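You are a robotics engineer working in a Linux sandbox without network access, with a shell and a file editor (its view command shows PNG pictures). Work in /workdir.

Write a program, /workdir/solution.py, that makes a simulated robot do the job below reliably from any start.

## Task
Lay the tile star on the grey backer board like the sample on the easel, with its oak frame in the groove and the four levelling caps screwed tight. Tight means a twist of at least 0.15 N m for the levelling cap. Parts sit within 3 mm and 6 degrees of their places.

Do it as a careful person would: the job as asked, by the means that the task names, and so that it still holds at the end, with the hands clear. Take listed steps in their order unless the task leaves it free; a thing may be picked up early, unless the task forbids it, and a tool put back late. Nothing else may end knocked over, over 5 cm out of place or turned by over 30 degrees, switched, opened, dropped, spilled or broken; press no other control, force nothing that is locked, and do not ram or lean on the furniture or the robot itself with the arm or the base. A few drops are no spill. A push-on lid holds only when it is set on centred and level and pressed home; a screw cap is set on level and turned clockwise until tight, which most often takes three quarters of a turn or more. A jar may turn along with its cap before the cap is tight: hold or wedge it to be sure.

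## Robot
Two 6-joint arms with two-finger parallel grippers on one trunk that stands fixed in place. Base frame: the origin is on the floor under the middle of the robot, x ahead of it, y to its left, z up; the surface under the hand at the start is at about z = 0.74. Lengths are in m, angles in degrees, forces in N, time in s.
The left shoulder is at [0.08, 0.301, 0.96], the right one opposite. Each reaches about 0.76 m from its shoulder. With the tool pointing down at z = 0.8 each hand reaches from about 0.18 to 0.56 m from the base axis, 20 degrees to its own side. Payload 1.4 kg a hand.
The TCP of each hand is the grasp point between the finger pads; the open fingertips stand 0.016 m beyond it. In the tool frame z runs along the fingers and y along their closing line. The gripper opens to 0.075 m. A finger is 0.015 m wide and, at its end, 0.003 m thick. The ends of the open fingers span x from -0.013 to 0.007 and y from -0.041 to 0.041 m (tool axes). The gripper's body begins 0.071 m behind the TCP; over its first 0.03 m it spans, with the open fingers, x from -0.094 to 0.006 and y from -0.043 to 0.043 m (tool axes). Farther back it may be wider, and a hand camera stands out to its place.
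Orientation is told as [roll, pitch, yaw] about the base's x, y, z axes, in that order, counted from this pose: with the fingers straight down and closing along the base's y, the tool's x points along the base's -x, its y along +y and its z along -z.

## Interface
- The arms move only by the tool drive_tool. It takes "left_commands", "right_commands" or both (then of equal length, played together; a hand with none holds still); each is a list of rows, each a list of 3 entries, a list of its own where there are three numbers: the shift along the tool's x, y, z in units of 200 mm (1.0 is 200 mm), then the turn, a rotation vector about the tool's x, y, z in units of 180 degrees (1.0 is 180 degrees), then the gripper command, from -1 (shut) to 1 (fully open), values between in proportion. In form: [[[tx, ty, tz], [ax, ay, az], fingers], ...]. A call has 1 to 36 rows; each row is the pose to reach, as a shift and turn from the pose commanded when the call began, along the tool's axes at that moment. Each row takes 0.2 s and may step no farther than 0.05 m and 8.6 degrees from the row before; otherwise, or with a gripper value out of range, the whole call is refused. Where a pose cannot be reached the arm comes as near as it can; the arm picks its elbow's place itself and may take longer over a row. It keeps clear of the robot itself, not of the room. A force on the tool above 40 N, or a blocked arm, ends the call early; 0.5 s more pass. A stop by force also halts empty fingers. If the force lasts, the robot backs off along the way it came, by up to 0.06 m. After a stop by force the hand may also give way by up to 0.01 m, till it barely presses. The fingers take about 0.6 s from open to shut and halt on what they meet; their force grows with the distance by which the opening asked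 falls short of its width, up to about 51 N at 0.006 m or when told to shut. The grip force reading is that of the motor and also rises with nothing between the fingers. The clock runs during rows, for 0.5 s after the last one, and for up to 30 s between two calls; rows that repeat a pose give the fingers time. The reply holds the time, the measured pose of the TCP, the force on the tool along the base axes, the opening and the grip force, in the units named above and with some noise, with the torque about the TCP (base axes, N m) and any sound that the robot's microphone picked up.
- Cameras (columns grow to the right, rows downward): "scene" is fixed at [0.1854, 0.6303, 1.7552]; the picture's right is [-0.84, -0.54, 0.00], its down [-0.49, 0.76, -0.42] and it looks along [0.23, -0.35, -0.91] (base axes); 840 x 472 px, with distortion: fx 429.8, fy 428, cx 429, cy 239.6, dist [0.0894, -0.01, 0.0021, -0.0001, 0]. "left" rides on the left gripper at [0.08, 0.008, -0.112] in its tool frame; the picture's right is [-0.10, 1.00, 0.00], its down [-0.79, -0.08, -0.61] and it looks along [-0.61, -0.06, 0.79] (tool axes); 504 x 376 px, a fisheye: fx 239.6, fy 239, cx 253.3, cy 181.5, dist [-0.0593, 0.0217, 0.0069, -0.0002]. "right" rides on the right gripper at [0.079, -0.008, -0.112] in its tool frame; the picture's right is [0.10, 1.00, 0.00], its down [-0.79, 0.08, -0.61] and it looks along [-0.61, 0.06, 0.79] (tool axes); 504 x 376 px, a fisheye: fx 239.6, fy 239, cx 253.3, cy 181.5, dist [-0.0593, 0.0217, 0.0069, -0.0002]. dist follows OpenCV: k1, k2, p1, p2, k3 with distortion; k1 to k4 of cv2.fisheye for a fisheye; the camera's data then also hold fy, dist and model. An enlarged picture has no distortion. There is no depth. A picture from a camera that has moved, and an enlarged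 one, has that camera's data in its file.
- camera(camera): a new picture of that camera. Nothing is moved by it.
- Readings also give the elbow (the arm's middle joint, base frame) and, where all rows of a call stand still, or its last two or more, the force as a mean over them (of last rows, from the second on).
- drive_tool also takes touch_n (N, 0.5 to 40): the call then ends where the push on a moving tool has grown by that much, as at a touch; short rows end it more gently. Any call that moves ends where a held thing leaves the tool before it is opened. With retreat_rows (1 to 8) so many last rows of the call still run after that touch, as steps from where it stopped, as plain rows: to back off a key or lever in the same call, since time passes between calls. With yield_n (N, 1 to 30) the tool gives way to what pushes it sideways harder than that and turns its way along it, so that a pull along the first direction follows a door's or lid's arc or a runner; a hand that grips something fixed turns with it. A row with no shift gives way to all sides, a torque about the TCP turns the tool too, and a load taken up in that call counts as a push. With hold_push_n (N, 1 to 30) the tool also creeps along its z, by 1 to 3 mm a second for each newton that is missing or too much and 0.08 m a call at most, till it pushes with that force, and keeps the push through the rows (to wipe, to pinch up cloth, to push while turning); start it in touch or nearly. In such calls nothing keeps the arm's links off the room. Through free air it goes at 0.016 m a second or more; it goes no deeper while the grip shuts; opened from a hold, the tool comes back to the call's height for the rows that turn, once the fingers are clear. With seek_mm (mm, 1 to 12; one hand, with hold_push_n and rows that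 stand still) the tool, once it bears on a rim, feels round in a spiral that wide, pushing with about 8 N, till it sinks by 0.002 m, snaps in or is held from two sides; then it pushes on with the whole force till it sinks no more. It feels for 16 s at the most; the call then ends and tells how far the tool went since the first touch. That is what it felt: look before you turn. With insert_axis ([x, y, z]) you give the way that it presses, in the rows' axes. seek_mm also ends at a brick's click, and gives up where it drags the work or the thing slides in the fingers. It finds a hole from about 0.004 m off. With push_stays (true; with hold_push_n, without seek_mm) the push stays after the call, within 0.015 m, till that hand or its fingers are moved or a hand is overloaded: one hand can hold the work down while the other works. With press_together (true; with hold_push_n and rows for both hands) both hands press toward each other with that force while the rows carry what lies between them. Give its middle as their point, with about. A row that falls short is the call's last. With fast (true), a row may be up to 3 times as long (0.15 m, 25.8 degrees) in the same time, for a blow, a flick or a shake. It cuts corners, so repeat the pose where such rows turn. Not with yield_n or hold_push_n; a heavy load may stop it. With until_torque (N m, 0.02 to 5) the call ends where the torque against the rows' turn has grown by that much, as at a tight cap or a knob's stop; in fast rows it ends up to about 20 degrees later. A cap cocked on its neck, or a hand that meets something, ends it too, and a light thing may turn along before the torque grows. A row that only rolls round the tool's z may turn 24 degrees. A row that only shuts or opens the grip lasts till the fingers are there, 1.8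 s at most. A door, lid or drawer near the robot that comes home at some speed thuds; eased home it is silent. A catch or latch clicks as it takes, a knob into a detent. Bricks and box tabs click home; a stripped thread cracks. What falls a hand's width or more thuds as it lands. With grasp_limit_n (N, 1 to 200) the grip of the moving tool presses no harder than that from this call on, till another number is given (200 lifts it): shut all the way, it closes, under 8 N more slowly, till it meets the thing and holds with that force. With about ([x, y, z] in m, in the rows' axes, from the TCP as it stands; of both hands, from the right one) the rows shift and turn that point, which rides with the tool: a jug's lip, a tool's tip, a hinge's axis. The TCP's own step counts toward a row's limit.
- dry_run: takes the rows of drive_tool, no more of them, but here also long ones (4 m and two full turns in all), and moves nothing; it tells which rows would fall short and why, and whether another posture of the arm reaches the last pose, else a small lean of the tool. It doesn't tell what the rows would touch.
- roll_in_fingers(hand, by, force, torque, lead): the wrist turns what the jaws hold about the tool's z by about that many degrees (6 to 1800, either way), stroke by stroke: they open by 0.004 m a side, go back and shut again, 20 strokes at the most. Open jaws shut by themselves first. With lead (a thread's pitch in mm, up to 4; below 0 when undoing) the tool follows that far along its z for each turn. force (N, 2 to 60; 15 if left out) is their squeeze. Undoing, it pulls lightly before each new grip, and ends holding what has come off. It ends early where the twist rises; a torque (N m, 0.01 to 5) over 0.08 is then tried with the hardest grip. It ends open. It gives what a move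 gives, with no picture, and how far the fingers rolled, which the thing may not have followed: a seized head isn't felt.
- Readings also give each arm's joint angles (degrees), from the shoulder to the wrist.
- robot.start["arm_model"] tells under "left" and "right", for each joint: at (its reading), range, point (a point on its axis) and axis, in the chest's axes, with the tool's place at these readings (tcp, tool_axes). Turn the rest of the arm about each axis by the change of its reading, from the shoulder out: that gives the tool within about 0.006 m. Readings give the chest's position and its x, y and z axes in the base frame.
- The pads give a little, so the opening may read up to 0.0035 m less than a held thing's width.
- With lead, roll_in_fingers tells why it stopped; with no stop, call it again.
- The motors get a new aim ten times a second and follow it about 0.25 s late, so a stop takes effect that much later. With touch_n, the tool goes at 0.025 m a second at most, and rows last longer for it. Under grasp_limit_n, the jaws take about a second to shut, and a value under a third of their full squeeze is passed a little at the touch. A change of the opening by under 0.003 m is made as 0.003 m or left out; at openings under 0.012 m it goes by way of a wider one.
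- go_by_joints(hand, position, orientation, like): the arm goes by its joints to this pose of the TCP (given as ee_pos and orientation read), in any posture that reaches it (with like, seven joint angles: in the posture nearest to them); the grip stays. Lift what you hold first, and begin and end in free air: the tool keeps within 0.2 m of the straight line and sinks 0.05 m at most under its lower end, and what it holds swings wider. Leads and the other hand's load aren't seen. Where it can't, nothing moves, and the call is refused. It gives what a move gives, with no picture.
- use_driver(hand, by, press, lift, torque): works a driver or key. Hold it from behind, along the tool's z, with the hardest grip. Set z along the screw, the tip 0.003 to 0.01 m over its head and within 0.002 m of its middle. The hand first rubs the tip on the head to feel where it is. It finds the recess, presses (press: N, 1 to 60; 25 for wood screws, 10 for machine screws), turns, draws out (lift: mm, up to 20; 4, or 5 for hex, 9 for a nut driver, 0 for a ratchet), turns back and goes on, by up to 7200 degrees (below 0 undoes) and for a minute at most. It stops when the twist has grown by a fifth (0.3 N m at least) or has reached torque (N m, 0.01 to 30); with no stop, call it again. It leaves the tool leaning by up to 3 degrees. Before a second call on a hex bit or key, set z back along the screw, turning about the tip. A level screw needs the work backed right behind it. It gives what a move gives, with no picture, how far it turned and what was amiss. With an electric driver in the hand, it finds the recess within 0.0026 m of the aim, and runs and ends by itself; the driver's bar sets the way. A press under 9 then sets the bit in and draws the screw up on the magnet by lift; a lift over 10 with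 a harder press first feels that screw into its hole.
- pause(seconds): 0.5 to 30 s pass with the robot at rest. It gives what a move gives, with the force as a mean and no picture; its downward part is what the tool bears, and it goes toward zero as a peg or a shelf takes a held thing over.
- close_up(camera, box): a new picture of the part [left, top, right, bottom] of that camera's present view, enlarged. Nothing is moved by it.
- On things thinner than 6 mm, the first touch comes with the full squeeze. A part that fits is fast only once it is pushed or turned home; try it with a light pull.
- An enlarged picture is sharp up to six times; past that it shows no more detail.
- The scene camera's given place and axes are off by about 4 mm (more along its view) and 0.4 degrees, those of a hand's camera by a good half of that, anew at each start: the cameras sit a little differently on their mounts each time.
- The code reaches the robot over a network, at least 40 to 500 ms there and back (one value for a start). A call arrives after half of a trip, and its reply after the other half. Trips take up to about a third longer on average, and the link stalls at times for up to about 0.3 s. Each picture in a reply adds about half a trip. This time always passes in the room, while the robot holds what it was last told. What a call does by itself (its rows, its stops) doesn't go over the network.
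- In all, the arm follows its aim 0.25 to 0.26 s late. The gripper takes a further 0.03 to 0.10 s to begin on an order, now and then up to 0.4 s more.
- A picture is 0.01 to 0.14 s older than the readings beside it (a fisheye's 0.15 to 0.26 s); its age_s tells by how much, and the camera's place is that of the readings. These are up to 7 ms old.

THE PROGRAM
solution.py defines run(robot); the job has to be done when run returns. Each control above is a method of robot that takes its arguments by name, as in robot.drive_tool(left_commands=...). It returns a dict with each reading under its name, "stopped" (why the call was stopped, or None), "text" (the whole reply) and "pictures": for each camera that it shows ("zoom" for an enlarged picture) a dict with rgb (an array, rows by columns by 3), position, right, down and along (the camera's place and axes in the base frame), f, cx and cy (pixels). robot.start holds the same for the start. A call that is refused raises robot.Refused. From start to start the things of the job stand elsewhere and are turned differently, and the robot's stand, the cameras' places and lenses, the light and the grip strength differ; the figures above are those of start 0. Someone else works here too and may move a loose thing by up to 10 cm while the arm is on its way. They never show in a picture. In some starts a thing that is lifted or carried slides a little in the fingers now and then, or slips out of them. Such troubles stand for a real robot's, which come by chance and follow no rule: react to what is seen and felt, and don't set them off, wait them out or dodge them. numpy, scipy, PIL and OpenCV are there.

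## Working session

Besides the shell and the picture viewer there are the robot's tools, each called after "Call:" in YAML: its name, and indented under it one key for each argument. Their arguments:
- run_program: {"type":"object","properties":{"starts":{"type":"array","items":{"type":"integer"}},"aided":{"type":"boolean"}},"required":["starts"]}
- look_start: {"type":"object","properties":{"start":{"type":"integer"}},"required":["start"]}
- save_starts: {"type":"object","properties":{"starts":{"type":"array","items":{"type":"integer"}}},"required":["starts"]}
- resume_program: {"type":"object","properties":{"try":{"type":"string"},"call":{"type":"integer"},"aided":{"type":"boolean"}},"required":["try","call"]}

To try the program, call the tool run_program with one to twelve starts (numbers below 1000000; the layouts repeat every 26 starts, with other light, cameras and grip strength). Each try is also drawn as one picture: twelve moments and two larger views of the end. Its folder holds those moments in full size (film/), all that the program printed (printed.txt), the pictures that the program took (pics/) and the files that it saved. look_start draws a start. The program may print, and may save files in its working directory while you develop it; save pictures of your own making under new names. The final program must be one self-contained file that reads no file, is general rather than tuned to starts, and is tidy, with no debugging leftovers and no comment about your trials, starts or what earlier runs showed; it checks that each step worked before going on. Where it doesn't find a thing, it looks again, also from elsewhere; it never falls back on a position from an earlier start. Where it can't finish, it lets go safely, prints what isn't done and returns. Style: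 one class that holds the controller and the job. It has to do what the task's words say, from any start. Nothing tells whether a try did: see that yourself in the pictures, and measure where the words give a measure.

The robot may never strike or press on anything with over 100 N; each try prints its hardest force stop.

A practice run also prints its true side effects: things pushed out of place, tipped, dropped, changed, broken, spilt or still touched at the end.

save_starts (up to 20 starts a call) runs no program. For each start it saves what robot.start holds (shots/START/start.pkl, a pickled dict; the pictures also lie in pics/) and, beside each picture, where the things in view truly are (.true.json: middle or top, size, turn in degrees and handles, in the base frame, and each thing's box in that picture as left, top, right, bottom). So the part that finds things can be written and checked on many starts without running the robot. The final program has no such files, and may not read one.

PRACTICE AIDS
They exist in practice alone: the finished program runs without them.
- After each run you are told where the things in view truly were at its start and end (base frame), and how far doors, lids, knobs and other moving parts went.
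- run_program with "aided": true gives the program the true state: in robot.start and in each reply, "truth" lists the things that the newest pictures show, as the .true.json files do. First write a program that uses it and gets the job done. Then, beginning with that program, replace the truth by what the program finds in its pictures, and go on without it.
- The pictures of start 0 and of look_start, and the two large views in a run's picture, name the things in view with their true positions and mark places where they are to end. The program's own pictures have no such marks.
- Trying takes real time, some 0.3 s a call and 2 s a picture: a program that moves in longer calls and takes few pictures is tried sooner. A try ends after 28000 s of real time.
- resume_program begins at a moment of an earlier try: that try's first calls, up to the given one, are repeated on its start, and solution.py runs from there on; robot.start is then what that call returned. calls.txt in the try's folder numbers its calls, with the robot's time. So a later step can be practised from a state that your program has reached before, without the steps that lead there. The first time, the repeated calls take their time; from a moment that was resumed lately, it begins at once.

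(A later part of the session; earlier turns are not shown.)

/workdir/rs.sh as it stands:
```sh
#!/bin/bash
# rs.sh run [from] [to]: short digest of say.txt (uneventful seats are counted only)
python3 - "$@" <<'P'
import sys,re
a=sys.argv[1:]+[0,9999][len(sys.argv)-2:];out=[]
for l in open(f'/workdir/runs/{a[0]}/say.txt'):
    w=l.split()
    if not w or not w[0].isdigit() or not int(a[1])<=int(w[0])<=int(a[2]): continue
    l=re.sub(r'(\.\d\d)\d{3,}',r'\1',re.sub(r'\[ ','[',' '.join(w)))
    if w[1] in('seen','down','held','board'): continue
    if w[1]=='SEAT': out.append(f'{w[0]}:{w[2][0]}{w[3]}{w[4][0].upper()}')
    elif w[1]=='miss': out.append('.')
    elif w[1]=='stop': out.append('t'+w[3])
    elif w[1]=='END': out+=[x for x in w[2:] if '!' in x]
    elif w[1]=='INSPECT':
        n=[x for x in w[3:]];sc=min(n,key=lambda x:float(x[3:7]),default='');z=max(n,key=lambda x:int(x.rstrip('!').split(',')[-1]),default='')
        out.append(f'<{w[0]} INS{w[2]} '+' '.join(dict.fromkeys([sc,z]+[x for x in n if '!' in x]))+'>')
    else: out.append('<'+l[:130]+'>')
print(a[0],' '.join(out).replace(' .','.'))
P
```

```bash
cd /workdir && ls runs | tail -12; for s in 7 11 15 16 18 17; do grep -hE "INSPECT|FOUND" runs/046_start$s/say.txt | cut -c1-330 | head -14; echo; done; cat t62.py; cat sv.py
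```

```text
045_start11
045_start15
045_start16
045_start17
045_start18
045_start7
046_start11
046_start15
046_start16
046_start17
046_start18
046_start7
194 FOUND 0.9 1.0 green [ 585.8 -484.5  740.     0.     0.   -63.5]
213 INSPECT 3 b0:0.93/0.9/1,1,1 b1:0.94/0.9/1,0,1 b2:0.91/1.0/1,0,1 b3:0.93/1.0/3,1,0 g0:0.84/0.9/3,4,3 g1:0.93/0.9/1,4,1 g2:0.93/1.0/2,0,1 g3:0.93/0.9/4,1,1 s0:0.84/0.6/5,1,2
282 INSPECT 3 b0:0.94/0.9/1,0,0 b1:0.94/0.9/0,0,1 b2:0.94/0.9/0,0,1 b3:0.93/1.0/0,0,1 g0:0.74/0.9/3,1,3 g1:0.95/0.8/2,1,3 g2:0.89/0.9/0,0,1 g3:0.90/0.9/0,0,1 s0:0.81/0.6/1,2,1 s1:0.82/0.6/0,2,2 s2:0.93/0.9/1,2,1 s3:0.87/0.8/1,0,1
607 INSPECT 3 b0:0.95/0.5/1,1,0 b1:0.95/0.6/0,0,1 b2:0.95/0.7/0,0,1 b3:0.95/0.7/0,0,1 g0:0.89/0.4/4,3,9! g1:0.95/0.7/2,1,2 g2:0.89/0.8/0,0,2 g3:0.91/0.8/1,1,1 s0:0.84/0.5/1,2,3 s1:0.85/0.6/1,2,1 s2:0.92/0.9/1,2,1 s3:0.87/0.8/1,1,1
615 FOUND 0.97 0.67 green [576.8  22.6 758.5   0.2   1.2   0.3]
622 INSPECT 3 b0:0.95/0.5/1,1,0 b1:0.94/0.6/0,0,1 b2:0.95/0.7/0,0,1 b3:0.95/0.7/0,0,1 g0:0.90/0.5/3,3,9! g1:0.95/0.7/2,1,2 g2:0.89/0.8/0,0,2 g3:0.91/0.8/1,0,1 s0:0.84/0.5/1,2,1 s1:0.85/0.6/0,2,1 s2:0.92/0.9/1,2,2 s3:0.88/0.8/1,1,4!
628 FOUND 0.73 0.73 green [457.3  18.5 765.1   9.8 -14.4  86.2]
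628 FOUND 0.88 0.75 strip [ 526.  -135.4  751.4   -0.1    0.1    0.1]
645 FOUND 0.97 0.5 green [575.5  23.1 759.4  -0.2   1.    0. ]
652 INSPECT 3 b0:0.95/0.5/1,1,0 b1:0.94/0.6/0,0,0 b2:0.95/0.7/0,0,1 b3:0.95/0.7/0,0,1 g0:0.90/0.5/3,3,9! g1:0.95/0.7/2,1,2 g2:0.91/0.8/1,0,2 g3:0.90/0.8/1,0,1 s0:0.84/0.5/1,2,4! s1:0.85/0.6/1,3,2 s2:0.92/0.9/0,1,1 s3:0.88/0.8/1,0,0
658 FOUND 0.67 0.98 green [ 573.4 -100.2  774.4   -3.3    2.1  -91.2]
658 FOUND 0.75 0.68 strip [619.4 -34.  751.    2.1   0.5  91.1]
675 FOUND 0.83 0.82 green [ 579.6 -100.3  764.3    9.    -7.5  -89. ]
704 FOUND 0.79 0.79 green [584.8  19.2 757.1  -1.5 -17.3  -0.2]

88 FOUND 0.98 1.0 blue [ 394.2   97.5  740.    -0.    -0.  -129. ]
260 INSPECT 3 b0:0.94/0.9/1,1,1 b1:0.95/0.9/1,1,1 b2:0.94/0.9/1,1,1 b3:0.93/1.0/1,1,1 g0:0.80/0.9/4,5,4! g1:0.95/0.7/3,0,2 g2:0.94/0.8/1,0,1 g3:0.95/0.9/1,4,4! s0:0.81/0.6/0,1,1 s2:0.86/0.7/0,2,1 s3:0.83/0.8/0,0,8!
266 FOUND 0.86 0.99 green [632.7 -98.9 757.1  -2.6  -2.8 -90.7]
266 FOUND 0.82 0.87 strip [ 583.3 -129.5  756.    13.3   -5.3   -0.3]
278 FOUND 0.66 0.67 green [ 605.7 -119.1  776.5   -2.7    2.1  -88.4]
291 FOUND 0.97 1.0 green [631.3  25.3 757.    0.3   0.2   0.4]
309 INSPECT 3 b0:0.94/0.9/1,1,1 b1:0.95/0.9/1,1,1 b2:0.94/0.9/1,1,1 b3:0.92/1.0/0,0,1 g0:0.80/0.9/4,5,3 g1:0.94/0.7/1,1,3 g2:0.97/0.8/0,0,1 g3:0.93/0.9/0,1,1 s0:0.80/0.6/0,2,2 s2:0.86/0.7/0,2,1
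353 INSPECT 3 b0:0.94/0.9/1,1,1 b1:0.95/0.9/1,1,1 b2:0.94/0.9/1,1,1 b3:0.92/1.0/1,0,1 g0:0.80/0.9/5,3,4! g1:0.95/0.7/1,1,3 g2:0.95/0.8/1,0,1 g3:0.94/0.9/1,4,4! s0:0.80/0.6/0,2,1 s2:0.87/0.7/0,2,1 s3:0.83/0.8/1,1,8!
359 FOUND 0.85 0.98 green [632.4 -98.7 762.8   6.4  -8.7 -89.6]
359 FOUND 0.85 0.89 strip [ 580.6 -135.2  754.1   -1.2   -1.4    0.1]
365 FOUND 0.74 0.56 green [640.6  20.3 755.8  -8.6 -14.2 -14.8]
417 FOUND 0.98 0.84 green [632.8  24.6 755.8  -0.1  -0.2   0.2]
424 INSPECT 3 b0:0.94/0.9/1,1,1 b1:0.96/0.9/2,1,1 b2:0.94/0.9/1,1,1 b3:0.93/1.0/0,0,1 g0:0.80/0.9/5,2,4! g1:0.94/0.7/1,1,3 g2:0.97/0.8/0,0,1 s0:0.79/0.6/0,1,2 s2:0.87/0.7/0,2,1
431 FOUND 0.98 1.0 green [631.4  25.3 757.    0.4   0.2   0.4]

248 INSPECT 3 b0:0.97/0.9/0,1,0 b1:0.97/0.9/0,0,1 b2:0.98/0.9/0,0,1 b3:0.98/1.0/0,0,0 g0:0.81/0.9/2,1,3 g1:0.96/0.9/2,1,2 g2:0.96/0.9/0,0,1 g3:0.94/0.9/0,0,0 s0:0.88/0.5/0,0,1 s1:0.87/0.6/0,2,3 s2:0.90/0.9/1,2,0 s3:0.92/0.8/1,0,0
573 INSPECT 3 b0:0.97/0.5/0,1,0 b1:0.97/0.6/1,0,1 b2:0.98/0.7/0,0,1 b3:0.98/0.7/0,0,0 g0:0.87/0.4/2,2,8! g1:0.94/0.7/2,1,2 g2:0.96/0.8/0,0,1 g3:0.95/0.7/0,0,0 s0:0.87/0.5/1,1,1 s1:0.88/0.6/1,1,1 s2:0.91/0.9/1,1,0 s3:0.92/0.8/1,0,1
579 FOUND 0.83 0.83 green [536.  -31.9 756.7  -4.3   4.7   0.3]
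585 INSPECT 3 b0:0.97/0.5/1,1,0 b1:0.97/0.6/1,0,1 b2:0.98/0.7/0,0,1 b3:0.98/0.7/0,0,0 g1:0.95/0.7/1,1,2 g2:0.95/0.8/0,0,1 g3:0.95/0.7/0,0,0 s0:0.87/0.5/1,1,1 s1:0.88/0.6/1,1,1 s2:0.90/0.9/1,1,1 s3:0.92/0.8/1,1,1

82 INSPECT 3 s0:0.66/0.6/1,10,8!
88 FOUND 0.71 1.0 fallen strip [616.   14.8 754.8  -0.1   0.9  88.2]
109 FOUND 0.9 0.94 fallen strip [579.9  22.6 756.1   0.7   0.6  71. ]
134 INSPECT 3
158 INSPECT 3 s0:0.47/0.6/1,3,4!
164 FOUND 0.71 0.99 fallen strip [610.5  12.7 758.4  -0.1   2.8  86.7]
176 FOUND 0.8 1.0 fallen strip [611.7  12.8 757.7   1.    2.3  88. ]
188 FOUND 0.83 0.99 fallen strip [614.2  13.7 755.1   1.1   0.4  89.3]
200 FOUND 0.83 0.97 fallen strip [613.5  13.3 755.9   0.8   0.9  88.9]
212 FOUND 0.84 0.97 fallen strip [613.7  13.6 755.6   1.    0.8  89. ]
224 FOUND 0.83 0.97 fallen strip [613.7  13.4 755.8   0.8   0.5  89.1]
244 FOUND 0.86 0.97 fallen strip [566.6  17.3 756.3   0.1   1.2  85.4]
262 FOUND 0.87 1.0 fallen strip [475.4  13.3 765.4  -7.4  -1.7 136. ]
287 INSPECT 3

67 FOUND 0.95 1.0 blue [ 390.9 -228.2  740.     0.     0.    37.3]
92 FOUND 0.92 1.0 blue [ 350.6  463.6  740.    -0.    -0.  -163.5]
269 INSPECT 3 b0:0.94/0.9/1,0,0 b1:0.94/0.9/0,0,1 b2:0.94/0.9/1,1,1 b3:0.95/1.0/0,1,1 g0:0.75/0.9/2,1,2 g1:0.94/0.8/1,1,2 g2:0.94/0.9/0,1,1 g3:0.93/0.9/0,0,1 s0:0.83/0.5/0,1,1 s1:0.83/0.6/1,2,2 s2:0.93/0.9/1,1,1 s3:0.88/0.8/1,1,1
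591 INSPECT 3 b0:0.93/0.5/0,0,1 b1:0.95/0.6/0,0,1 b2:0.96/0.7/1,1,1 b3:0.96/0.7/0,1,0 g0:0.75/0.7/1,0,5! g1:0.94/0.7/1,1,2 g2:0.93/0.8/0,1,1 g3:0.92/0.7/0,1,1 s0:0.83/0.5/0,2,2 s1:0.84/0.6/1,2,2 s2:0.92/0.9/1,1,1 s3:0.88/0.8/1,1,1
598 FOUND 0.87 0.82 green [533.3  20.  763.9  -0.9 -10.5  -0.2]
610 FOUND 0.88 0.66 green [532.5  19.8 756.2  -3.8   2.4  -0.7]
617 INSPECT 3 b0:0.93/0.5/1,0,0 b1:0.95/0.6/0,0,1 b2:0.96/0.7/1,1,1 b3:0.96/0.7/0,1,0 g0:0.76/0.6/2,1,4! g1:0.94/0.7/1,1,2 g2:0.92/0.8/0,1,1 g3:0.93/0.7/1,1,1 s0:0.83/0.5/0,1,1 s1:0.85/0.6/0,2,2 s2:0.92/0.9/1,1,1 s3:0.88/0.8/1,1,1
624 FOUND 0.86 0.82 green [533.3  19.9 764.   -0.8 -10.6  -0.2]
634 FOUND 0.85 0.76 green [535.8  19.6 760.9  -0.1 -12.3   0.5]
644 FOUND 0.91 0.66 green [532.4  20.1 756.7  -2.3   1.8  -0.5]
651 INSPECT 3 b0:0.93/0.5/0,0,1 b1:0.94/0.6/0,0,1 b2:0.95/0.7/1,1,1 b3:0.96/0.7/0,1,0 g0:0.76/0.7/1,0,5! g1:0.94/0.7/1,1,2 g2:0.93/0.8/0,1,1 g3:0.92/0.7/1,1,1 s0:0.83/0.5/0,1,1 s1:0.84/0.6/1,2,2 s2:0.91/0.9/1,1,1 s3:0.88/0.8/1,1,1
658 FOUND 0.86 0.82 green [533.3  19.9 763.9  -0.7 -10.6  -0.2]
670 FOUND 0.85 0.77 green [535.8  19.5 761.   -0.5 -12.5   0.2]
682 FOUND 0.84 0.74 green [539.   18.3 756.8   0.5 -20.1   0.9]

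271 INSPECT 3 b0:0.93/0.9/1,1,0 b1:0.92/1.0/0,1,0 b2:0.95/0.8/0,1,1 b3:0.94/0.9/0,0,0 g0:0.91/0.9/0,0,1 g1:0.97/0.8/1,0,1 g2:0.95/0.8/0,1,2 g3:0.90/0.9/0,1,1 s0:0.80/0.6/1,3,3 s1:0.87/0.9/1,1,1 s2:0.91/0.7/1,1,1 s3:0.83/0.5/0,1,2
628 INSPECT 3 b0:0.95/0.5/1,1,0 b1:0.95/0.7/0,0,0 b2:0.97/0.6/0,1,1 b3:0.93/0.5/0,0,1 g0:0.95/0.7/4,2,3 g1:0.96/0.7/0,0,1 g2:0.94/0.6/0,1,2 g3:0.87/0.7/0,1,1 s0:0.79/0.5/0,3,3 s1:0.88/0.9/1,1,1 s2:0.91/0.7/1,1,2 s3:0.85/0.5/0,1,1

from dev.off import *
for run in sys.argv[1:]:
    get,idx=snaps(run);J,v=get(len(idx)-1);J.robot.say=lambda *a:None;v.correction=J.board@inverse(J.fit_board(v));J.notes=[]
    print(run,[bool(J.is_laid([v],s)) for s in J.slots if s.part],*J.notes)
# sv.py run call... : pictures of looks at these calls, with the model overlaid
from dev.off import *
run=sys.argv[1];get,idx=snaps(run);ims=[]
for c in sys.argv[2:]:
    k=min(range(len(idx)),key=lambda k:abs(idx[k][0]-int(c)));J,v=get(k);items=[]
    h=J.arms[v.hand].held
    if h: items.append((EDGES[h.part.kind],J.true_tool(v.hand)@h.pose,''))
    if os.environ.get('M'):
        items+=[(EDGES['board'],J.board,'')]+[(EDGES[p.kind],p.pose,'') for p in J.parts if not(h and p is h.part)]
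    im=draw(J,v,items,mask=False);cv2.putText(im,f'{v.call} {v.fn}',(5,25),0,.8,(0,255,0),2);ims.append(im)
grid(ims,cols=int(os.environ.get('C',3)),w=int(os.environ.get('W',400)))
```

```bash
cd /workdir && cat src/b_shapes.py && cat dev/off.py && cat dev/wrap.py
```

```text
def block(frame, low, high):
    """A solid box between two corners given in a frame, as (pose of its middle, half sides)."""
    low, high = np.array(low, float), np.array(high, float)
    return frame @ shift(*(low + high) / 2), (high - low) / 2


def part_block(kind, frame):
    size = SIZE[kind]
    return block(frame, size * [-0.5, -0.5, 0], size * [0.5, 0.5, 1])


def middle_of(kind, frame):
    return apply(frame, SIZE[kind] * [0, 0, 0.5])


def settled(kind, frame):
    """The kind and pose under which to list a part: top side up if it has two, and exact where it rests on the table."""
    if kind in LYING and abs(frame[2, 2]) < 0.7:
        spins = np.arange(0, 360, 180 if kind == "strip" else 1) * DEG
        frames = [frame @ pose(rz(spin)) @ inverse(LYING[kind]) for spin in spins]
        kind, frame = "fallen " + kind, max(frames, key=lambda each: each[2, 2])
    if kind == "strip" and frame[2, 2] < 0:
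        frame = frame @ turned(rx(np.pi), SIZE[kind] * [0, 0, 0.5])
    level = frame[2, 2] > 0.995 and np.abs(apply(frame, FOOTPRINT[kind])[:, 2] - TABLE).max() < 4.5 * MM
    return kind, flat(frame[:2, 3], TABLE, yaw_of(frame)) if level else frame


def hidden(points, eye, blocks):
    """Which points lie behind one of the blocks, seen from the eye."""
    result = np.zeros(len(points), bool)
    for frame, half in blocks:
        into = inverse(frame)
        start = apply(into, points)
        ray = apply(into, eye) - start + 1e-9
        first, second = (-half - start) / ray, (half - start) / ray
        enter, leave = np.minimum(first, second).max(1), np.maximum(first, second).min(1)
        result |= (leave > np.maximum(enter, 0.02)) & (enter < 1)
    return result


def gaps(points, blocks):
    """How far each point lies outside the nearest of the blocks."""
    if not len(blocks) or not len(points):
        return np.ones(len(points))
    frames, halves = np.array([frame for frame, _ in blocks]), np.array([half for _, half in blocks])
    out = np.abs((points - frames[:, None, :3, 3]) @ frames[:, :3, :3]) - halves[:, None]
    return (np.linalg.norm(np.maximum(out, 0), axis=2) + np.minimum(out.max(2), 0)).min(0)


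def shell(low, high, spacing):
    """Points on the faces of a box."""
    axes = [np.linspace(a, b, int((b - a) / spacing) + 2) for a, b in zip(low, high)]
    points = np.array(list(product(*axes)))
    return points[np.any((points == low) | (points == high), axis=1)]


# Sections of a finger: the tool's z, the x of its sloping back, and its thickness.
FINGER = np.array([(-75, -94, 28), (-62, -94, 28), (-40, -58, 18), (-20, -33, 10), (0, -19, 5.7), (TIP / MM, -5, 3)]) * MM


def finger_hulls(opening):
    """The corners of the convex pieces that make up the fingers, in the tool's frame."""
    return np.array([[(x, side * (opening / 2 + y), z) for z, back, thick in FINGER[k:k + 2]
                      for x in (6.5 * MM, back) for y in (0, thick)]
                     for side, k in product((1, -1), range(len(FINGER) - 1))])


def finger_points():
    """Points on both shut fingers, and the side to which each opens."""
    rows = []
    for z in TIP - np.r_[0:24:4, 24:80:9] * MM:
        back, thick = (np.interp(z, FINGER[:, 0], FINGER[:, k]) for k in (1, 2))
        rows += [(x, side * y, z, side) for x in np.linspace(back, 6.2 * MM, 4 + int(-back / 0.012))
                 for y in (0, thick) for side in (1, -1)]
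    return np.array(rows)


BODY = [block(np.eye(4), (-0.1, -0.44, 0), (0.165, 0.44, 0.865)), block(np.eye(4), (-0.1, -0.37, 0), (0.12, 0.37, 1.02))]
FINGER_POINTS = finger_points()
PALM_POINTS = shell((-0.094, -0.046, -0.13), (0.008, 0.046, -0.064), 0.018)
CAMERA_POINTS = shell((-0.021, -0.021, -0.04), (0.021, 0.021, 0.002), 0.012)
PART_POINTS = {kind: shell(size * [-0.5, -0.5, 0], size * [0.5, 0.5, 1], 0.011) for kind, size in SIZE.items()}
PART_POINTS["cap"] = np.array([point for point, *_ in circle(16.5, 0, 12) + circle(12.5, 22, 12)]) * MM
PART_POINTS["fallen cap"] = apply(LYING["cap"], PART_POINTS["cap"])
FOOTPRINT = {kind: points[points[:, 2] < 1 * MM] for kind, points in PART_POINTS.items()}
SLOT = {
    "blue": shift(PITCH),
    "green": shift(PITCH, PITCH),
    "strip": shift(96 * MM, 6.25 * MM, -5 * MM) @ pose(rz(np.pi / 2)),
    "cap": shift(PITCH / 2, PITCH / 2, 10 * MM),
}


def gravity_torques(points, axes, tool):
    """A rough measure of the load on each joint, in N m."""
    centres = np.array([(points[1] + points[2]) / 2, (points[2] + points[3]) / 2, (points[3] + points[4]) / 2,
                        points[4], apply(tool, [-0.04, 0, -0.09])])
    weights = -9.81 * np.array([1.5, 1.0, 0.45, 0.4, 0.6])
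    arms = centres[None] - points[:, None]
    moments = (arms[..., 1] * axes[:, :1] - arms[..., 0] * axes[:, 1:2]) * weights
    return (moments * (np.arange(1, 6) >= np.arange(6)[:, None])).sum(1)


# What calibration finds for each arm: joint offsets, the camera mount's twist, sag under load,
# play in the base joint and the shift of the arm's base.
OFFSET, MOUNT, SAG, PLAY, BASE = slice(0, 6), slice(6, 12), slice(12, 18), 18, slice(19, 22)
ERROR_USUAL = np.r_[np.array([0, -1.8, 1.7, 1, 0, 0]) * DEG, np.zeros(6),
                    np.array([0, 0.11, -0.18, 0.89, 1.8, 0]) * DEG, 0.14 * DEG, np.array([8, 0, 0]) * MM]
ERROR_SPREAD = np.r_[np.array([0.5, 0.8, 0.8, 3, 2, 3]) * DEG, [0.3 * DEG] * 3, [3 * MM] * 3,
                     np.array([0.01, 0.04, 0.08, 0.15, 0.3, 0.1]) * DEG, 0.03 * DEG, np.array([12, 4, 8]) * MM]
STIFFNESS = np.array([80, 80, 80, 20, 10, 10])
FRICTION = np.array([0.16, 0.34, 0.17, 0.2, 0.23, 0.22]) * DEG

# Views of the table: bearing (degrees, outward), radius, height and lean (degrees) of the tool.
SURVEY = [(-25, 0.31, 0.97, -2), (-18, 0.48, 0.93, 22), (10, 0.48, 0.93, 22), (38, 0.48, 0.93, 22), (25, 0.31, 0.97, -2)]


class Setback(Exception):
    """A step did not work and has to be planned anew."""


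class Unfinished(Exception):
    """The job cannot go on."""


class TileStar:
    """Sees, plans and moves, and with that lays the tile star."""

    def __init__(self, robot):
        self.robot = robot
        self.arms = {}
        for hand in SIDE:
            tool = self.tool_reading(robot.start, hand)
            self.arms[hand] = SimpleNamespace(
                mount=inverse(tool) @ self.camera_reading(robot.start["pictures"][hand]),
                error=ERROR_USUAL.copy(), usual=ERROR_USUAL.copy(), spread=ERROR_SPREAD.copy(),
                q=arm_joints(hand, tool)[0], aim=tool, in_sync=False, play=0.0,
                opening=OPEN, grip=1.0, held=None, parked=False)
        self.sightings = []
        self.board = None
        self.easel = None
        self.parts = []
        self.extent = np.array([(-0.125, -0.125), (0.125, 0.125)])
        self.doubts = []
        self.failures = []
        self.inspected = False
        self.suspect = False
        self.slots = [SimpleNamespace(kind=kind, quarter=quarter, frame=pose(rz(quarter * np.pi / 2)) @ frame,
                                      part=None, early=False, turned=0.0, tight=False)
                      for kind, frame in SLOT.items() for quarter in range(4)]
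# offline helpers: build the class from src and feed it logged pictures
import sys,glob,os,pickle,json,time
sys.path.insert(0,'/workdir')
from sheet import sheet
_src=''.join(open(f).read() for f in sorted(glob.glob('/workdir/src/[a-y]_*.py')))
open('/workdir/dev/built.py','w').write(_src+'\ndef tw(T): return (to_twist(T)[[3,4,5,0,1,2]]/[MM,MM,MM,DEG,DEG,DEG]).round(1)\n')
from dev.built import *
np.set_printoptions(precision=4,suppress=True,linewidth=200)
def load(run):
    run=(glob.glob(f'/workdir/runs/{run}') or sorted(glob.glob(f'/workdir/runs/{run}*')))[0]
    L=pickle.load(open(run+'/log.pkl','rb'))
    fs=[f for f in sorted(glob.glob(run+'/pics/*.png'),key=lambda f:int(f.split('/')[-1].split('_')[0])) if '/000_' not in f]
    k=0
    for n,a,r in L[1:]:
        for c,p in r.get('pictures',{}).items():
            p['file']=fs[k];k+=1
    return L
class Fake:
    def __init__(s,L): s.start=L[0][2];s.next=None
    def say(s,*a): s.said=a
    def keep(s,*a): pass
    Refused=KeyError
    def close_up(s,**k):
        p=dict(s.next);p['rgb']=cv2.imread(p['file'])[:,:,::-1].copy();return {'pictures':{'zoom':p}}
def views(run):
    L=load(run);rb=Fake(L);J=TileStar(rb);V=[]
    for n,a,r in L[1:]:
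        for h in SIDE:
            if h+'_ee_pos' in r: J.note_joints(h,arm_joints(h,J.tool_reading(r,h))[0]);J.arms[h].opening=r[h+'_opening']
        if n=='close_up' and a['camera'] in SIDE:
            rb.next=r['pictures']['zoom'];v=J.look(a['camera']);v.file=rb.next['file'];V.append(v)
    return J,V
def truth(s):
    T={}
    for f in glob.glob(f'/workdir/shots/{s%26}/pics/*.true.json'):
        for t in json.load(open(f))['things']: T[tuple(t['centre'])]=t
    return [({'b':'blue','g':'green','o':'strip','l':'cap'}[t['name'][0]],np.array(t['centre']),t['yaw']) for t in T.values()]
def draw(J,v,items,mask=True):
    im=np.clip(v.rgb*1.15,0,255).astype(np.uint8)[:,:,::-1].copy()
    if mask: im[cv2.morphologyEx(v.free,cv2.MORPH_GRADIENT,np.ones((2,2),np.uint8))>0]=(255,128,0)
    for E,T,txt in items:
        X=apply(inverse(J.camera_of(v))@T,E[:,0]);u=J.project(v,X)
        for p in u[X[:,2]>.02]: cv2.circle(im,tuple(np.round(np.clip(p,-999,999)*8).astype(int).tolist()),8,(0,255,255),-1,cv2.LINE_AA,3)
        cv2.putText(im,txt,tuple(np.clip(u.mean(0),5,470).astype(int).tolist()),0,0.5,(255,0,255),1)
    return im
def tagged(run):
    J,V=views(run);L=load(run);tags=[a['tag'] for n,a,r in L if n=='note' and 'tag' in a]
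    for v,t in zip(V,tags): v.tag=t
    return J,V
def recal(J,V):
    for v in V:
        if v.tag=='board0':
            f=J.spot_board(v)
            if J.board is None: J.board=pose(rz(yaw_of(f.pose)),[*f.pose[:2,3],0.757])
            J.add_sighting(v,f);J.calibrate(5)
        if v.tag=='board':
            f=J.fit(v,EDGES['board'],J.board,[2*DEG]*3+[8*MM]*3,reach=10*MM)
            if f.score>0.7: J.add_sighting(v,f);J.calibrate()
        if v.tag=='finger': J.fit_fingers(v)
        if v.tag=='easel' and J.easel is None: J.easel=J.spot_easel(v).pose
def dataset():
    D=pickle.load(open('/workdir/v/D.pkl','rb'))
    for J,V in D.values():
        for v in V: v.rgb=v.rgb.astype(np.float32)
    return D

def snaps(run):
    run=f'/workdir/runs/{run}';S=pickle.load(open(run+'/snaps.pkl','rb'))
    fs=sorted(glob.glob(run+'/pics/*zoom.png'),key=lambda f:int(f.split('/')[-1].split('_')[0]))[-len(S):]
    def get(k):
        n,fn,hand,p,st=S[k];J=TileStar.__new__(TileStar);J.__dict__.update(pickle.loads(st));J.robot=Fake([(0,0,0)]);J.robot.next=dict(p,file=fs[k]);v=J.look(hand,margin=p.get('margin',11));v.file=fs[k];v.call=n;v.fn=fn;return J,v
    return get,[(s[0],s[1]) for s in S]
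def grid(ims,cols=3,w=420,name='v/a.png'):
    ims=[cv2.resize(im,(w,w),interpolation=cv2.INTER_AREA) for im in ims];ims+=[ims[0]*0]*(-len(ims)%cols)
    cv2.imwrite('/workdir/'+name,np.vstack([np.hstack(ims[k:k+cols]) for k in range(0,len(ims),cols)]))
def layout(s):
    J=TileStar(Fake([(0,0,pickle.load(open(f'/workdir/shots/{s}/start.pkl','rb')))]));(x,y),T=pickle.load(open('/workdir/v/layouts.pkl','rb'))[s]
    x,y={1:(.565,.01),8:(.465,-.04)}.get(s,(x,y));J.board=flat((x,y),TABLE+BED_HEIGHT,0);J.easel=pose(ry(-60*DEG),(x+.282,y,.7565+.141))
    for a in J.arms.values(): a.error[:]=0;a.error[BASE]=[.006,0,0]
    J.parts=[SimpleNamespace(kind=k,number=i,cleared=0,placed=False,pose=flat(c,TABLE,yaw*DEG+{'blue':np.pi/2}.get(k,0))) for i,(k,c,yaw) in enumerate(T)]
    return J
def topview(J,title='',sc=420,extra=()):
    im=np.full((int(.75*sc),int(1.3*sc),3),235,np.uint8);px=lambda P:np.c_[(.65-P[:,1])*sc,(.92-P[:,0])*sc].astype(np.int32)
    def box(b,col): F,h=b;cv2.fillConvexPoly(im,cv2.convexHull(px(apply(F,np.array(list(product((-1,1),repeat=3)))*h))),col)
    for b in J.easel_blocks()[::-1]: box(b,(150,190,210) if b[0][2,3]<.8 else (200,215,225))
    box(J.board_block(),(160,160,160))
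    for p in J.parts:
        box(part_block(p.kind,p.pose),{'blue':(200,60,0),'green':(0,150,0),'strip':(0,80,140),'cap':(0,0,220)}[p.kind])
    for P in extra: cv2.polylines(im,[px(np.array(P))],False,(255,0,255),1)
    for y in(.3,-.3): cv2.circle(im,tuple(px(np.array([[.06,y]]))[0].tolist()),int(.69*sc),(0,0,0))
    cv2.putText(im,title,(5,20),0,.6,(0,0,0));cv2.rectangle(im,(0,0),im.shape[1::-1],(0,0,0));return im


# ======== dev wrapper ========
import sys, pickle, time, traceback, copy
class Log:
    def __init__(s,robot): s.r=robot;s.L=[];s.Refused=robot.Refused;s.start=robot.start;s.add('start',{},robot.start);s.base=0;s.C={};s.S=[];s.T=[]
    def add(s,n,k,r):
        d={a:b for a,b in r.items() if a not in('pictures',)}
        d['pictures']={c:{a:b for a,b in p.items() if a!='rgb'} for c,p in r.get('pictures',{}).items()}
        s.L.append((n,k,d))
    def __getattr__(s,n):
        def f(**k):
            r=getattr(s.r,n)(**k);s.add(n,k,r);return r
        return f
    def say(s,*a): s.T.append(' '.join(map(str,(s.ncalls(),*a))))
    def peek(s,J,h,F,t): J.look(h,[150,40,355,245]);s.say('peek',t,max((apply(inverse(F)@J.true_tool(h),[0.006,k*J.arms[h].opening/2,TIP])/MM for k in(1,-1)),key=lambda p:p[1]),J.arms[h].opening,round(J.ease(h,J.true_tool(h))/MM))
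    def note(s,**k): s.L.append(('note',k,{}))
    def ncalls(s): return s.base+sum(n not in('note','start') for n,_,_ in s.L)
    def state(s,J): return pickle.dumps({k:([] if k=='sightings' else v) for k,v in J.__dict__.items() if k not in('robot','last') and not callable(v)})
    def keep(s,J,tag=''): s.C[s.ncalls()]=(tag,s.state(J))
    def restore(s,run,call):
        J=TileStar.__new__(TileStar);J.__dict__.update(pickle.loads(pickle.load(open(f'/workdir/runs/{run}/keep.pkl','rb'))[call][1]));J.robot=s;s.base=call;return J
    def save(s): open('say.txt','w').write('\n'.join(s.T)+'\n');pickle.dump(s.L,open('log.pkl','wb'));pickle.dump(s.C,open('keep.pkl','wb'));pickle.dump(s.S,open('snaps.pkl','wb'))
_look=TileStar.look
def _logged_look(J,hand,box=WIDE_VIEW,margin=11):
    v=_look(J,hand,box,margin);rb=J.robot;rb.S.append((rb.ncalls(),sys._getframe(1+(margin!=11)).f_code.co_name,hand,dict(rb.L[-1][2]['pictures']['zoom'],margin=margin),rb.state(J)));return v
TileStar.look=_logged_look
_follow=TileStar.follow
def _logged_follow(J,hand,path,grips=None,springs=None,**k):
    a=J.arms[hand];q0=a.q;c0=arm_joints(hand,a.aim)[0];r=_follow(J,hand,path,grips,springs,**k)
    if not springs and a.in_sync: J.robot.note(tag='follow',hand=hand,q0=q0,c0=c0,path=np.array(path),cmd=arm_joints(hand,a.aim)[0],q=a.q,held=a.held and a.held.part.kind)
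    if r['stopped'] and 'torque grew' not in r['stopped'] or 'out of reach' in r['text']: J.robot.say('STOP',r['stopped'],[l[:150] for l in r['text'].split('\n') if 'reach' in l])
    if 'sound' in r['text'] or 'crack' in r['text']: J.robot.say('SOUND',[l for l in r['text'].split('\n') if 'sound' in l or 'crack' in l])
    return r
TileStar.follow=_logged_follow
np.set_printoptions(precision=2,suppress=True,linewidth=200)
def tw(T): return (to_twist(T)[[3,4,5,0,1,2]]/[MM,MM,MM,DEG,DEG,DEG]).round(1)
def run(robot):
    global print
    rb=Log(robot);print=lambda *a:(rb.say('!!',*a),sys.stdout.write(' '.join(map(str,(rb.ncalls(),*a)))+'\n'))
    try: main(rb)
    except Exception as e: print('CRASH',repr(e)[:150],[(f.name,f.lineno) for f in traceback.extract_tb(e.__traceback__)[-3:]])
    finally: rb.save()
```

```bash
cd /workdir && cat src/a_head.py
```

```text
"""Lay the tile star on the backer board, frame it and screw on the levelling caps.

Lengths are in metres and angles in radians. Poses are 4 x 4 matrices in the base frame.
A part's own frame has its origin under its middle; the board's lies on top of its bed.
"""
from contextlib import suppress
from functools import cache
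from itertools import product
from types import SimpleNamespace

import cv2
import numpy as np
from scipy.spatial.transform import Rotation

MM = 0.001
DEG = np.pi / 180
UP = np.array([0.0, 0.0, 1.0])

# The arms and their cameras.
SIDE = {"left": 1, "right": -1}
DOWN = np.diag([-1.0, 1.0, -1.0])
UPPER_ARM = 0.264
FOREARM = np.array([0.245, 0.0, 0.06])
WRIST = 0.074
HAND = np.array([-0.044, 0.0, -0.1663])
JOINT_LOW = np.array([-148, -88, 2, -88, -88, -118]) * DEG
JOINT_HIGH = np.array([148, 118, 175, 88, 88, 118]) * DEG
OPEN = 75 * MM
TIP = 15.5 * MM
WIDE_VIEW = [100, 0, 405, 250]
FINGER_VIEW = [170, 100, 336, 266]
NEAR_VIEW = [130, 20, 375, 265]

# The board and the parts.
TABLE = 0.74
BED_HEIGHT = 16.5 * MM
PITCH = 61 * MM
THREAD = 4 * MM
THREAD_TURN = 4 * 2 * np.pi
TIGHT = 0.45
SAMPLE_HEIGHT = 0.157
SAMPLE_TILT = 60 * DEG
TILES = ("blue", "green")
NAME = {"blue": "blue tile", "green": "green tile", "strip": "frame strip", "cap": "levelling cap"}
LAID_TILE = np.array([(-23, -23, 0), (23, 23, 10)]) * MM
STRIP_TILTS = (5 * DEG, 8 * DEG)
STEEP = 19 * DEG
CAGE = 21.7 * MM
HOVER = 35 * MM

# What there is to know of each kind of part. A strip or cap that lies on its side is a kind of its own.
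KINDS = ("blue", "green", "strip", "cap", "fallen strip", "fallen cap")
SIZE = dict(zip(KINDS, np.array([(56, 56, 10), (56, 56, 10), (191, 12, 24), (33, 33, 22), (191, 24, 12), (40, 33, 33)]) * MM))
SYMMETRY = dict(zip(KINDS, (1, 1, 2, 16, 2, 1)))
WEIGHT = dict(zip(KINDS, (0.75, 0.75, 0.35, 0.1, 0.35, 0.1)))
GRIP_HEIGHT = dict(zip(KINDS, np.array([3, 3, 17, 10.5, 3, 9]) * MM))
OPENING = dict(zip(KINDS, np.array([75, 75, 34, 50, 50, 58]) * MM))
HELD_OPENING = dict(zip(KINDS, np.array([55, 55, 11, 24, 23, 32]) * MM))
RELEASE = dict(zip(KINDS, np.array([59.5, 59.5, 22, 36, 31, 46]) * MM))
AWKWARD = dict(zip(KINDS, (6.0, 6.0, 20.0, 6.0, 20.0, 20.0)))
LAID_FIT = {"blue": 0.63, "green": 0.63, "strip": 0.58, "cap": 0.55}
GOOD_FIT = dict(zip(KINDS, (0.75, 0.75, 0.6, 0.55, 0.6, 0.55)))


def rx(angle):
    c, s = np.cos(angle), np.sin(angle)
    return np.array([[1, 0, 0], [0, c, -s], [0, s, c]])


def ry(angle):
    c, s = np.cos(angle), np.sin(angle)
    return np.array([[c, 0, s], [0, 1, 0], [-s, 0, c]])


def rz(angle):
    c, s = np.cos(angle), np.sin(angle)
    return np.array([[c, -s, 0], [s, c, 0], [0, 0, 1]])


def pose(turn=np.eye(3), place=(0, 0, 0)):
    result = np.eye(4)
    result[:3, :3], result[:3, 3] = turn, place
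    return result


def shift(x=0.0, y=0.0, z=0.0):
    return pose(place=(x, y, z))


def turned(turn, pivot):
    """A turn about a point."""
    return pose(turn, pivot - turn @ pivot)


def flat(place, z, yaw):
    """A level pose."""
    return pose(rz(yaw), (place[0], place[1], z))


def inverse(frame):
    return pose(frame[:3, :3].T, -frame[:3, :3].T @ frame[:3, 3])


def apply(frame, points):
    return np.asarray(points) @ frame[:3, :3].T + frame[:3, 3]


def yaw_of(frame):
    return np.arctan2(frame[1, 0], frame[0, 0])


def from_twist(twist):
    """The pose of a rotation vector and a shift."""
    return pose(cv2.Rodrigues(np.asarray(twist[:3], float))[0], twist[3:])


def to_twist(frame):
    return np.r_[Rotation.from_matrix(frame[:3, :3]).as_rotvec(), frame[:3, 3]]


def unit(vectors):
    return vectors / (np.linalg.norm(vectors, axis=-1, keepdims=True) + 1e-12)


def arm_chain(hand, q):
    """The joints' points and axes, and the tool's pose, at the joint angles q."""
    base = np.array([0.06, 0.3 * SIDE[hand], 0.96])
    swing = rz(q[0])
    shoulder = base + swing[:, 0] * 0.02
    elbow = shoulder + swing @ ry(q[1])[:, 2] * UPPER_ARM
    wrist = elbow + swing @ ry(q[1] + q[2] - np.pi / 2) @ FOREARM
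    pitched = swing @ ry(q[1] + q[2] + q[3] - np.pi)
    centre = wrist - pitched[:, 2] * WRIST
    spun = pitched @ rx(q[4]) @ rz(q[5])
    points = np.array([base, shoulder, elbow, wrist, centre, centre])
    axes = np.array([UP, swing[:, 1], swing[:, 1], swing[:, 1], pitched[:, 0], spun[:, 2]])
    return points, axes, pose(spun @ DOWN, centre + spun @ HAND)


def arm_joints(hand, tool):
    """The joint angles for a tool pose; beyond reach, those of the stretched arm. Also the reach to spare."""
    spun = tool[:3, :3] @ DOWN
    centre = tool[:3, 3] - spun @ HAND - [0.06, 0.3 * SIDE[hand], 0.96]
    swing = np.arctan2(centre[1], centre[0])
    spun = rz(-swing) @ spun
    roll, pitch = -np.arcsin(np.clip(spun[1, 2], -1, 1)), np.arctan2(spun[0, 2], spun[2, 2])
    rest = rx(-roll) @ ry(-pitch) @ spun
    out = np.hypot(centre[0], centre[1]) - 0.02 + WRIST * np.sin(pitch)
    up = centre[2] + WRIST * np.cos(pitch)
    fore, span = np.hypot(FOREARM[0], FOREARM[2]), np.hypot(out, up)
    bend = np.arccos(np.clip((span**2 - UPPER_ARM**2 - fore**2) / (2 * UPPER_ARM * fore), -1, 1))
    lift = np.arctan2(out, up) - np.arctan2(fore * np.sin(bend), UPPER_ARM + fore * np.cos(bend))
    elbow = bend + np.arctan2(FOREARM[2], FOREARM[0])
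    q = [swing, lift, elbow, pitch + np.pi - lift - elbow, roll, np.arctan2(rest[1, 0], rest[0, 0])]
    return np.array(q), UPPER_ARM + fore - span


def outline(lines, spacing, fewest=1):
    """Points along edges. A line is (start, end, normal, normal), with the normals of its two faces."""
    rows = []
    for start, end, first, second in lines:
        start, end = np.array(start) * MM, np.array(end) * MM
        count = max(fewest, round(np.linalg.norm(end - start) / spacing))
        for part in (np.arange(count) + 0.5) / count:
            rows.append([start + (end - start) * part, unit(end - start), first, second])
    return np.array(rows, float)


def rectangle(x, y, z, foot=False):
    """The edges of a level rectangle with the half sides x and y (mm): a box's top, or its foot."""
    corners = [(x, -y, z), (x, y, z), (-x, y, z), (-x, -y, z)]
    normals = [rz(k * np.pi / 2)[:, 0] for k in range(4)]
    return [(corners[k], corners[(k + 1) % 4], normals[k], -UP if foot else UP) for k in range(4)]


def circle(radius, z, count, foot=False):
    lines = []
    for angle in np.arange(count) * 2 * np.pi / count:
        out, along = rz(angle)[:, 0], rz(angle)[:, 1]
        point = out * radius + UP * z
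        lines.append((point - along, point + along, out, -UP if foot else UP))
    return lines


def moved_edges(frame, edges):
    return edges @ frame[:3, :3].T + np.outer([1, 0, 0, 0], frame[:3, 3])


def fingertip_lines():
    """The outlines of the open fingertips as the hand's camera sees them."""
    corners = np.array([(6.1, 47.3, -20), (6.1, 43.4, -2), (6.1, 40.4, 15.5), (6.1, 37.5, 15.5), (-5, 37.5, 15.5),
                        (-18.5, 37.5, 0), (-28.4, 37.5, -16)])
    return [(start * [1, side, 1], end * [1, side, 1], -UP, -UP)
            for side in (1, -1) for start, end in zip(corners, corners[1:])]


def strip_lines(x=95.4, y=5.9, z=24):
    uprights = [((a * x, b * y, 0), (a * x, b * y, z), (a, 0, 0), (0, b, 0)) for a, b in product((1, -1), repeat=2)]
    return rectangle(x, y, z) + rectangle(x, y, 0, foot=True) + uprights


def sample_lines():
    """The edges of the finished star."""
    lines = rectangle(125, 125, 0) + rectangle(102, 102, 19) + rectangle(90, 90, 19)
    pattern = [((38, 25.5, 10), (89, 0, 10)), ((38, -25.5, 10), (89, 0, 10)), ((33, 89, 10), (89, 33, 10))]
    return lines + [(rz(k * np.pi / 2) @ start, rz(k * np.pi / 2) @ end, UP, UP)
                    for k in range(4) for start, end in pattern] * 2


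EDGES = {
    "fingers": outline(fingertip_lines(), 2 * MM),
    "sample": outline(sample_lines(), 12 * MM),
    "board": outline(
        rectangle(28, 28, 10) * 2 + rectangle(89.5, 89.5, 0) + rectangle(102.5, 102.5, 0) + rectangle(125, 125, 0),
        10 * MM),
    "blue": outline(rectangle(28, 28, 10) + [((-28, s, 10), (28, 0, 10), UP, UP) for s in (-28, 28)], 5 * MM),
    "green": outline(rectangle(28, 28, 10) + [((-28, 28, 10), (28, -28, 10), UP, UP)], 5 * MM),
    "strip": outline(strip_lines(), 6 * MM, 6),
    "cap": outline(circle(12.5, 22.1, 28) + circle(2.85, 22.1, 10) + circle(16.3, 0, 28, foot=True), 4 * MM),
}

# How a part lies in the frame of its fallen kind, and the turn from which a fallen cap tips onto its foot.
LYING = {"strip": pose(rx(90 * DEG), (0, 12 * MM, 6 * MM)), "cap": pose(ry(103 * DEG), (-2.4 * MM, 0, 17.2 * MM))}
TIPPING = turned(ry(-68 * DEG), np.array([-6 * MM, 0, 0]))
EDGES |= {"fallen " + kind: moved_edges(frame, EDGES[kind]) for kind, frame in LYING.items()}
```

```bash
cd /workdir && cat t61.py | head -30; ./rs.sh 046_start16 0 330 | cut -c1-2500; ./rs.sh 046_start11 225 370 | cut -c1-2000
```

```text
from dev.off import *
for run in sys.argv[1:]:
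    get,idx=snaps(run);K=[k for k in range(len(idx)-1) if idx[k][1]==idx[k+1][1]=='view_of' and idx[k+1][0]-idx[k][0]<=3]
    for k in K:
        J,a=get(k);J,b=get(k+1);J.robot.say=lambda *a:None;V=[a,b];out=[]
        for v in V: v.correction=J.board@inverse(J.fit_board(v))
        for s in J.slots:
            if s.part and s.kind=='strip':
                due=J.board@s.frame;blocks=J.obstacles(s.part)
                f=J.refine(a,EDGES['strip'],due,[3*DEG]*3+[4*MM]*3,blocks,(4*MM,3*MM,1.5*MM),[b]);o=inverse(due)@f.pose
                e=(apply(o,[[-.095,0,0],[.095,0,0]])-[[-.095,0,0],[.095,0,0]])/MM
                out.append(f'{f.score:.2f} x{e[0,0]:.1f} y{e[0,1]:.1f},{e[1,1]:.1f} z{e[0,2]:.1f},{e[1,2]:.1f} r{tw(o)[3]:.0f}')
        if out: print(run[4:],a.call,' | '.join(out))
046_start16 64:s0L. s0:0.45/0.7/1,2,0! <82 !! A frame strip is not in its place> <82 INS3 s0:0.66/0.6/1,10,8!> <88 FOUND 0.71 1.0 fallen strip [616. 14.8 754.8 -0.1 0.9 88.2]> <88 DRAG fallen strip [0.62 0.01] [0.59 0.02] left 25 35 7.3> <90 push 0.83 0.59 [-3.7 -2.6 -3.1 -0.6 -0.5 0.7]> <102 !! Setback: a part is not where it was> <109 FOUND 0.9 0.94 fallen strip [579.9 22.6 756.1 0.7 0.6 71. ]> <120 taken 0.011 0.0227> <134 INS3 > 140:s0L. <147 STOP stopped in row 36 (left hand): the force on the tool passed its limit at 40 N (the readings are from after the stop); the> s0:0.40/0.7/2,4,0! <158 !! A frame strip is not in its place> <158 INS3 s0:0.47/0.6/1,3,4!> <164 FOUND 0.71 0.99 fallen strip [610.5 12.7 758.4 -0.1 2.8 86.7]> <164 DRAG fallen strip [0.61 0.01] [0.62 -0.02] left 30 20 5.2> <166 push 0.89 0.42 [-0.2 -4.9 -6.3 -0.1 -2. 2. ]> <176 FOUND 0.8 1.0 fallen strip [611.7 12.8 757.7 1. 2.3 88. ]> <176 DRAG fallen strip [0.61 0.01] [0.62 -0.02] left 31 35 5.5> <179 push 0.87 0.47 [-1.8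 -0.8 -3.7 -0.9 -0.6 0.7]> <188 FOUND 0.83 0.99 fallen strip [614.2 13.7 755.1 1.1 0.4 89.3]> <188 DRAG fallen strip [0.61 0.01] [0.62 -0.02] left 25 20 6.9> <191 push 0.83 0.37 [-1.5 -0.4 -1.4 -1. 2.2 -1.3]> <200 FOUND 0.83 0.97 fallen strip [613.5 13.3 755.9 0.8 0.9 88.9]> <200 DRAG fallen strip [0.61 0.01] [0.62 -0.02] left 25 35 6.5> <203 push 0.88 0.42 [-1.9 -2.2 -5.6 -0. -0.9 0.7]> <212 FOUND 0.84 0.97 fallen strip [613.7 13.6 755.6 1. 0.8 89. ]> <212 DRAG fallen strip [0.61 0.01] [0.62 -0.02] left 25 35 6.7> <215 push 0.9 0.61 [-2.7 -0.1 -3.1 0.6 -0. -0.3]> <224 FOUND 0.83 0.97 fallen strip [613.7 13.4 755.8 0.8 0.5 89.1]> <224 DRAG fallen strip [0.61 0.01] [0.55 0.01] left 25 35 6.6> <227 push 0.84 0.87 [-4. -0.3 -1.6 0.3 -0.9 0.4]> <238 !! Setback: a part is not where it was> <244 FOUND 0.86 0.97 fallen strip [566.6 17.3 756.3 0.1 1.2 85.4]> <253 !! Setback: a part slipped out of the fingers> <262 FOUND 0.87 1.0 fallen strip [475.4 13.3 765.4 -7.4 -1.7 136. ]> <272 taken 0.011 0.0231> <287 INS3 > <294 !! Setback: a part slipped out of the fingers> <301 FOUND 0.74 0.99 strip [489.9 -274.7 740.2 6.3 6.2 90.8]> <301 MOVE strip right False [0.49 -0.27] [0.5 -0.27] 90 0.5> 319:s0R.
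046_start11 .. 244:s2L. s3:0.45/0.6/3,7,0! <260 !! A green tile is not in its place> <260 !! A green tile is not in its place> <260 !! A frame strip is not in its place> <260 INS3 g0:0.80/0.9/4,5,4! s3:0.83/0.8/0,0,8! g3:0.95/0.9/1,4,4!> <266 FOUND 0.86 0.99 green [632.7 -98.9 757.1 -2.6 -2.8 -90.7]> <266 FOUND 0.82 0.87 strip [583.3 -129.5 756. 13.3 -5.3 -0.3]> <278 FOUND 0.66 0.67 green [605.7 -119.1 776.5 -2.7 2.1 -88.4]> <291 FOUND 0.97 1.0 green [631.3 25.3 757. 0.3 0.2 0.4]> <291 MOVE strip right False [0.58 -0.13] [0.37 -0.07] 90 1.0> <309 INS3 g0:0.80/0.9/4,5,3> 315:s3R.. <327 !! Setback: the part sits awry in the fingers> 338:s3R. s3:0.81/0.9/10,0,2! <353 !! A green tile is not in its place> <353 !! A green tile is not in its place> <353 !! A frame strip is not in its place> <353 INS3 g0:0.80/0.9/5,3,4! s3:0.83/0.8/1,1,8! g3:0.94/0.9/1,4,4!> <359 FOUND 0.85 0.98 green [632.4 -98.7 762.8 6.4 -8.7 -89.6]> <359 FOUND 0.85 0.89 strip [580.6 -135.2 754.1 -1.2 -1.4 0.1]> <365 FOUND 0.74 0.56 green [640.6 20.3 755.8 -8.6 -14.2 -14.8]>
```

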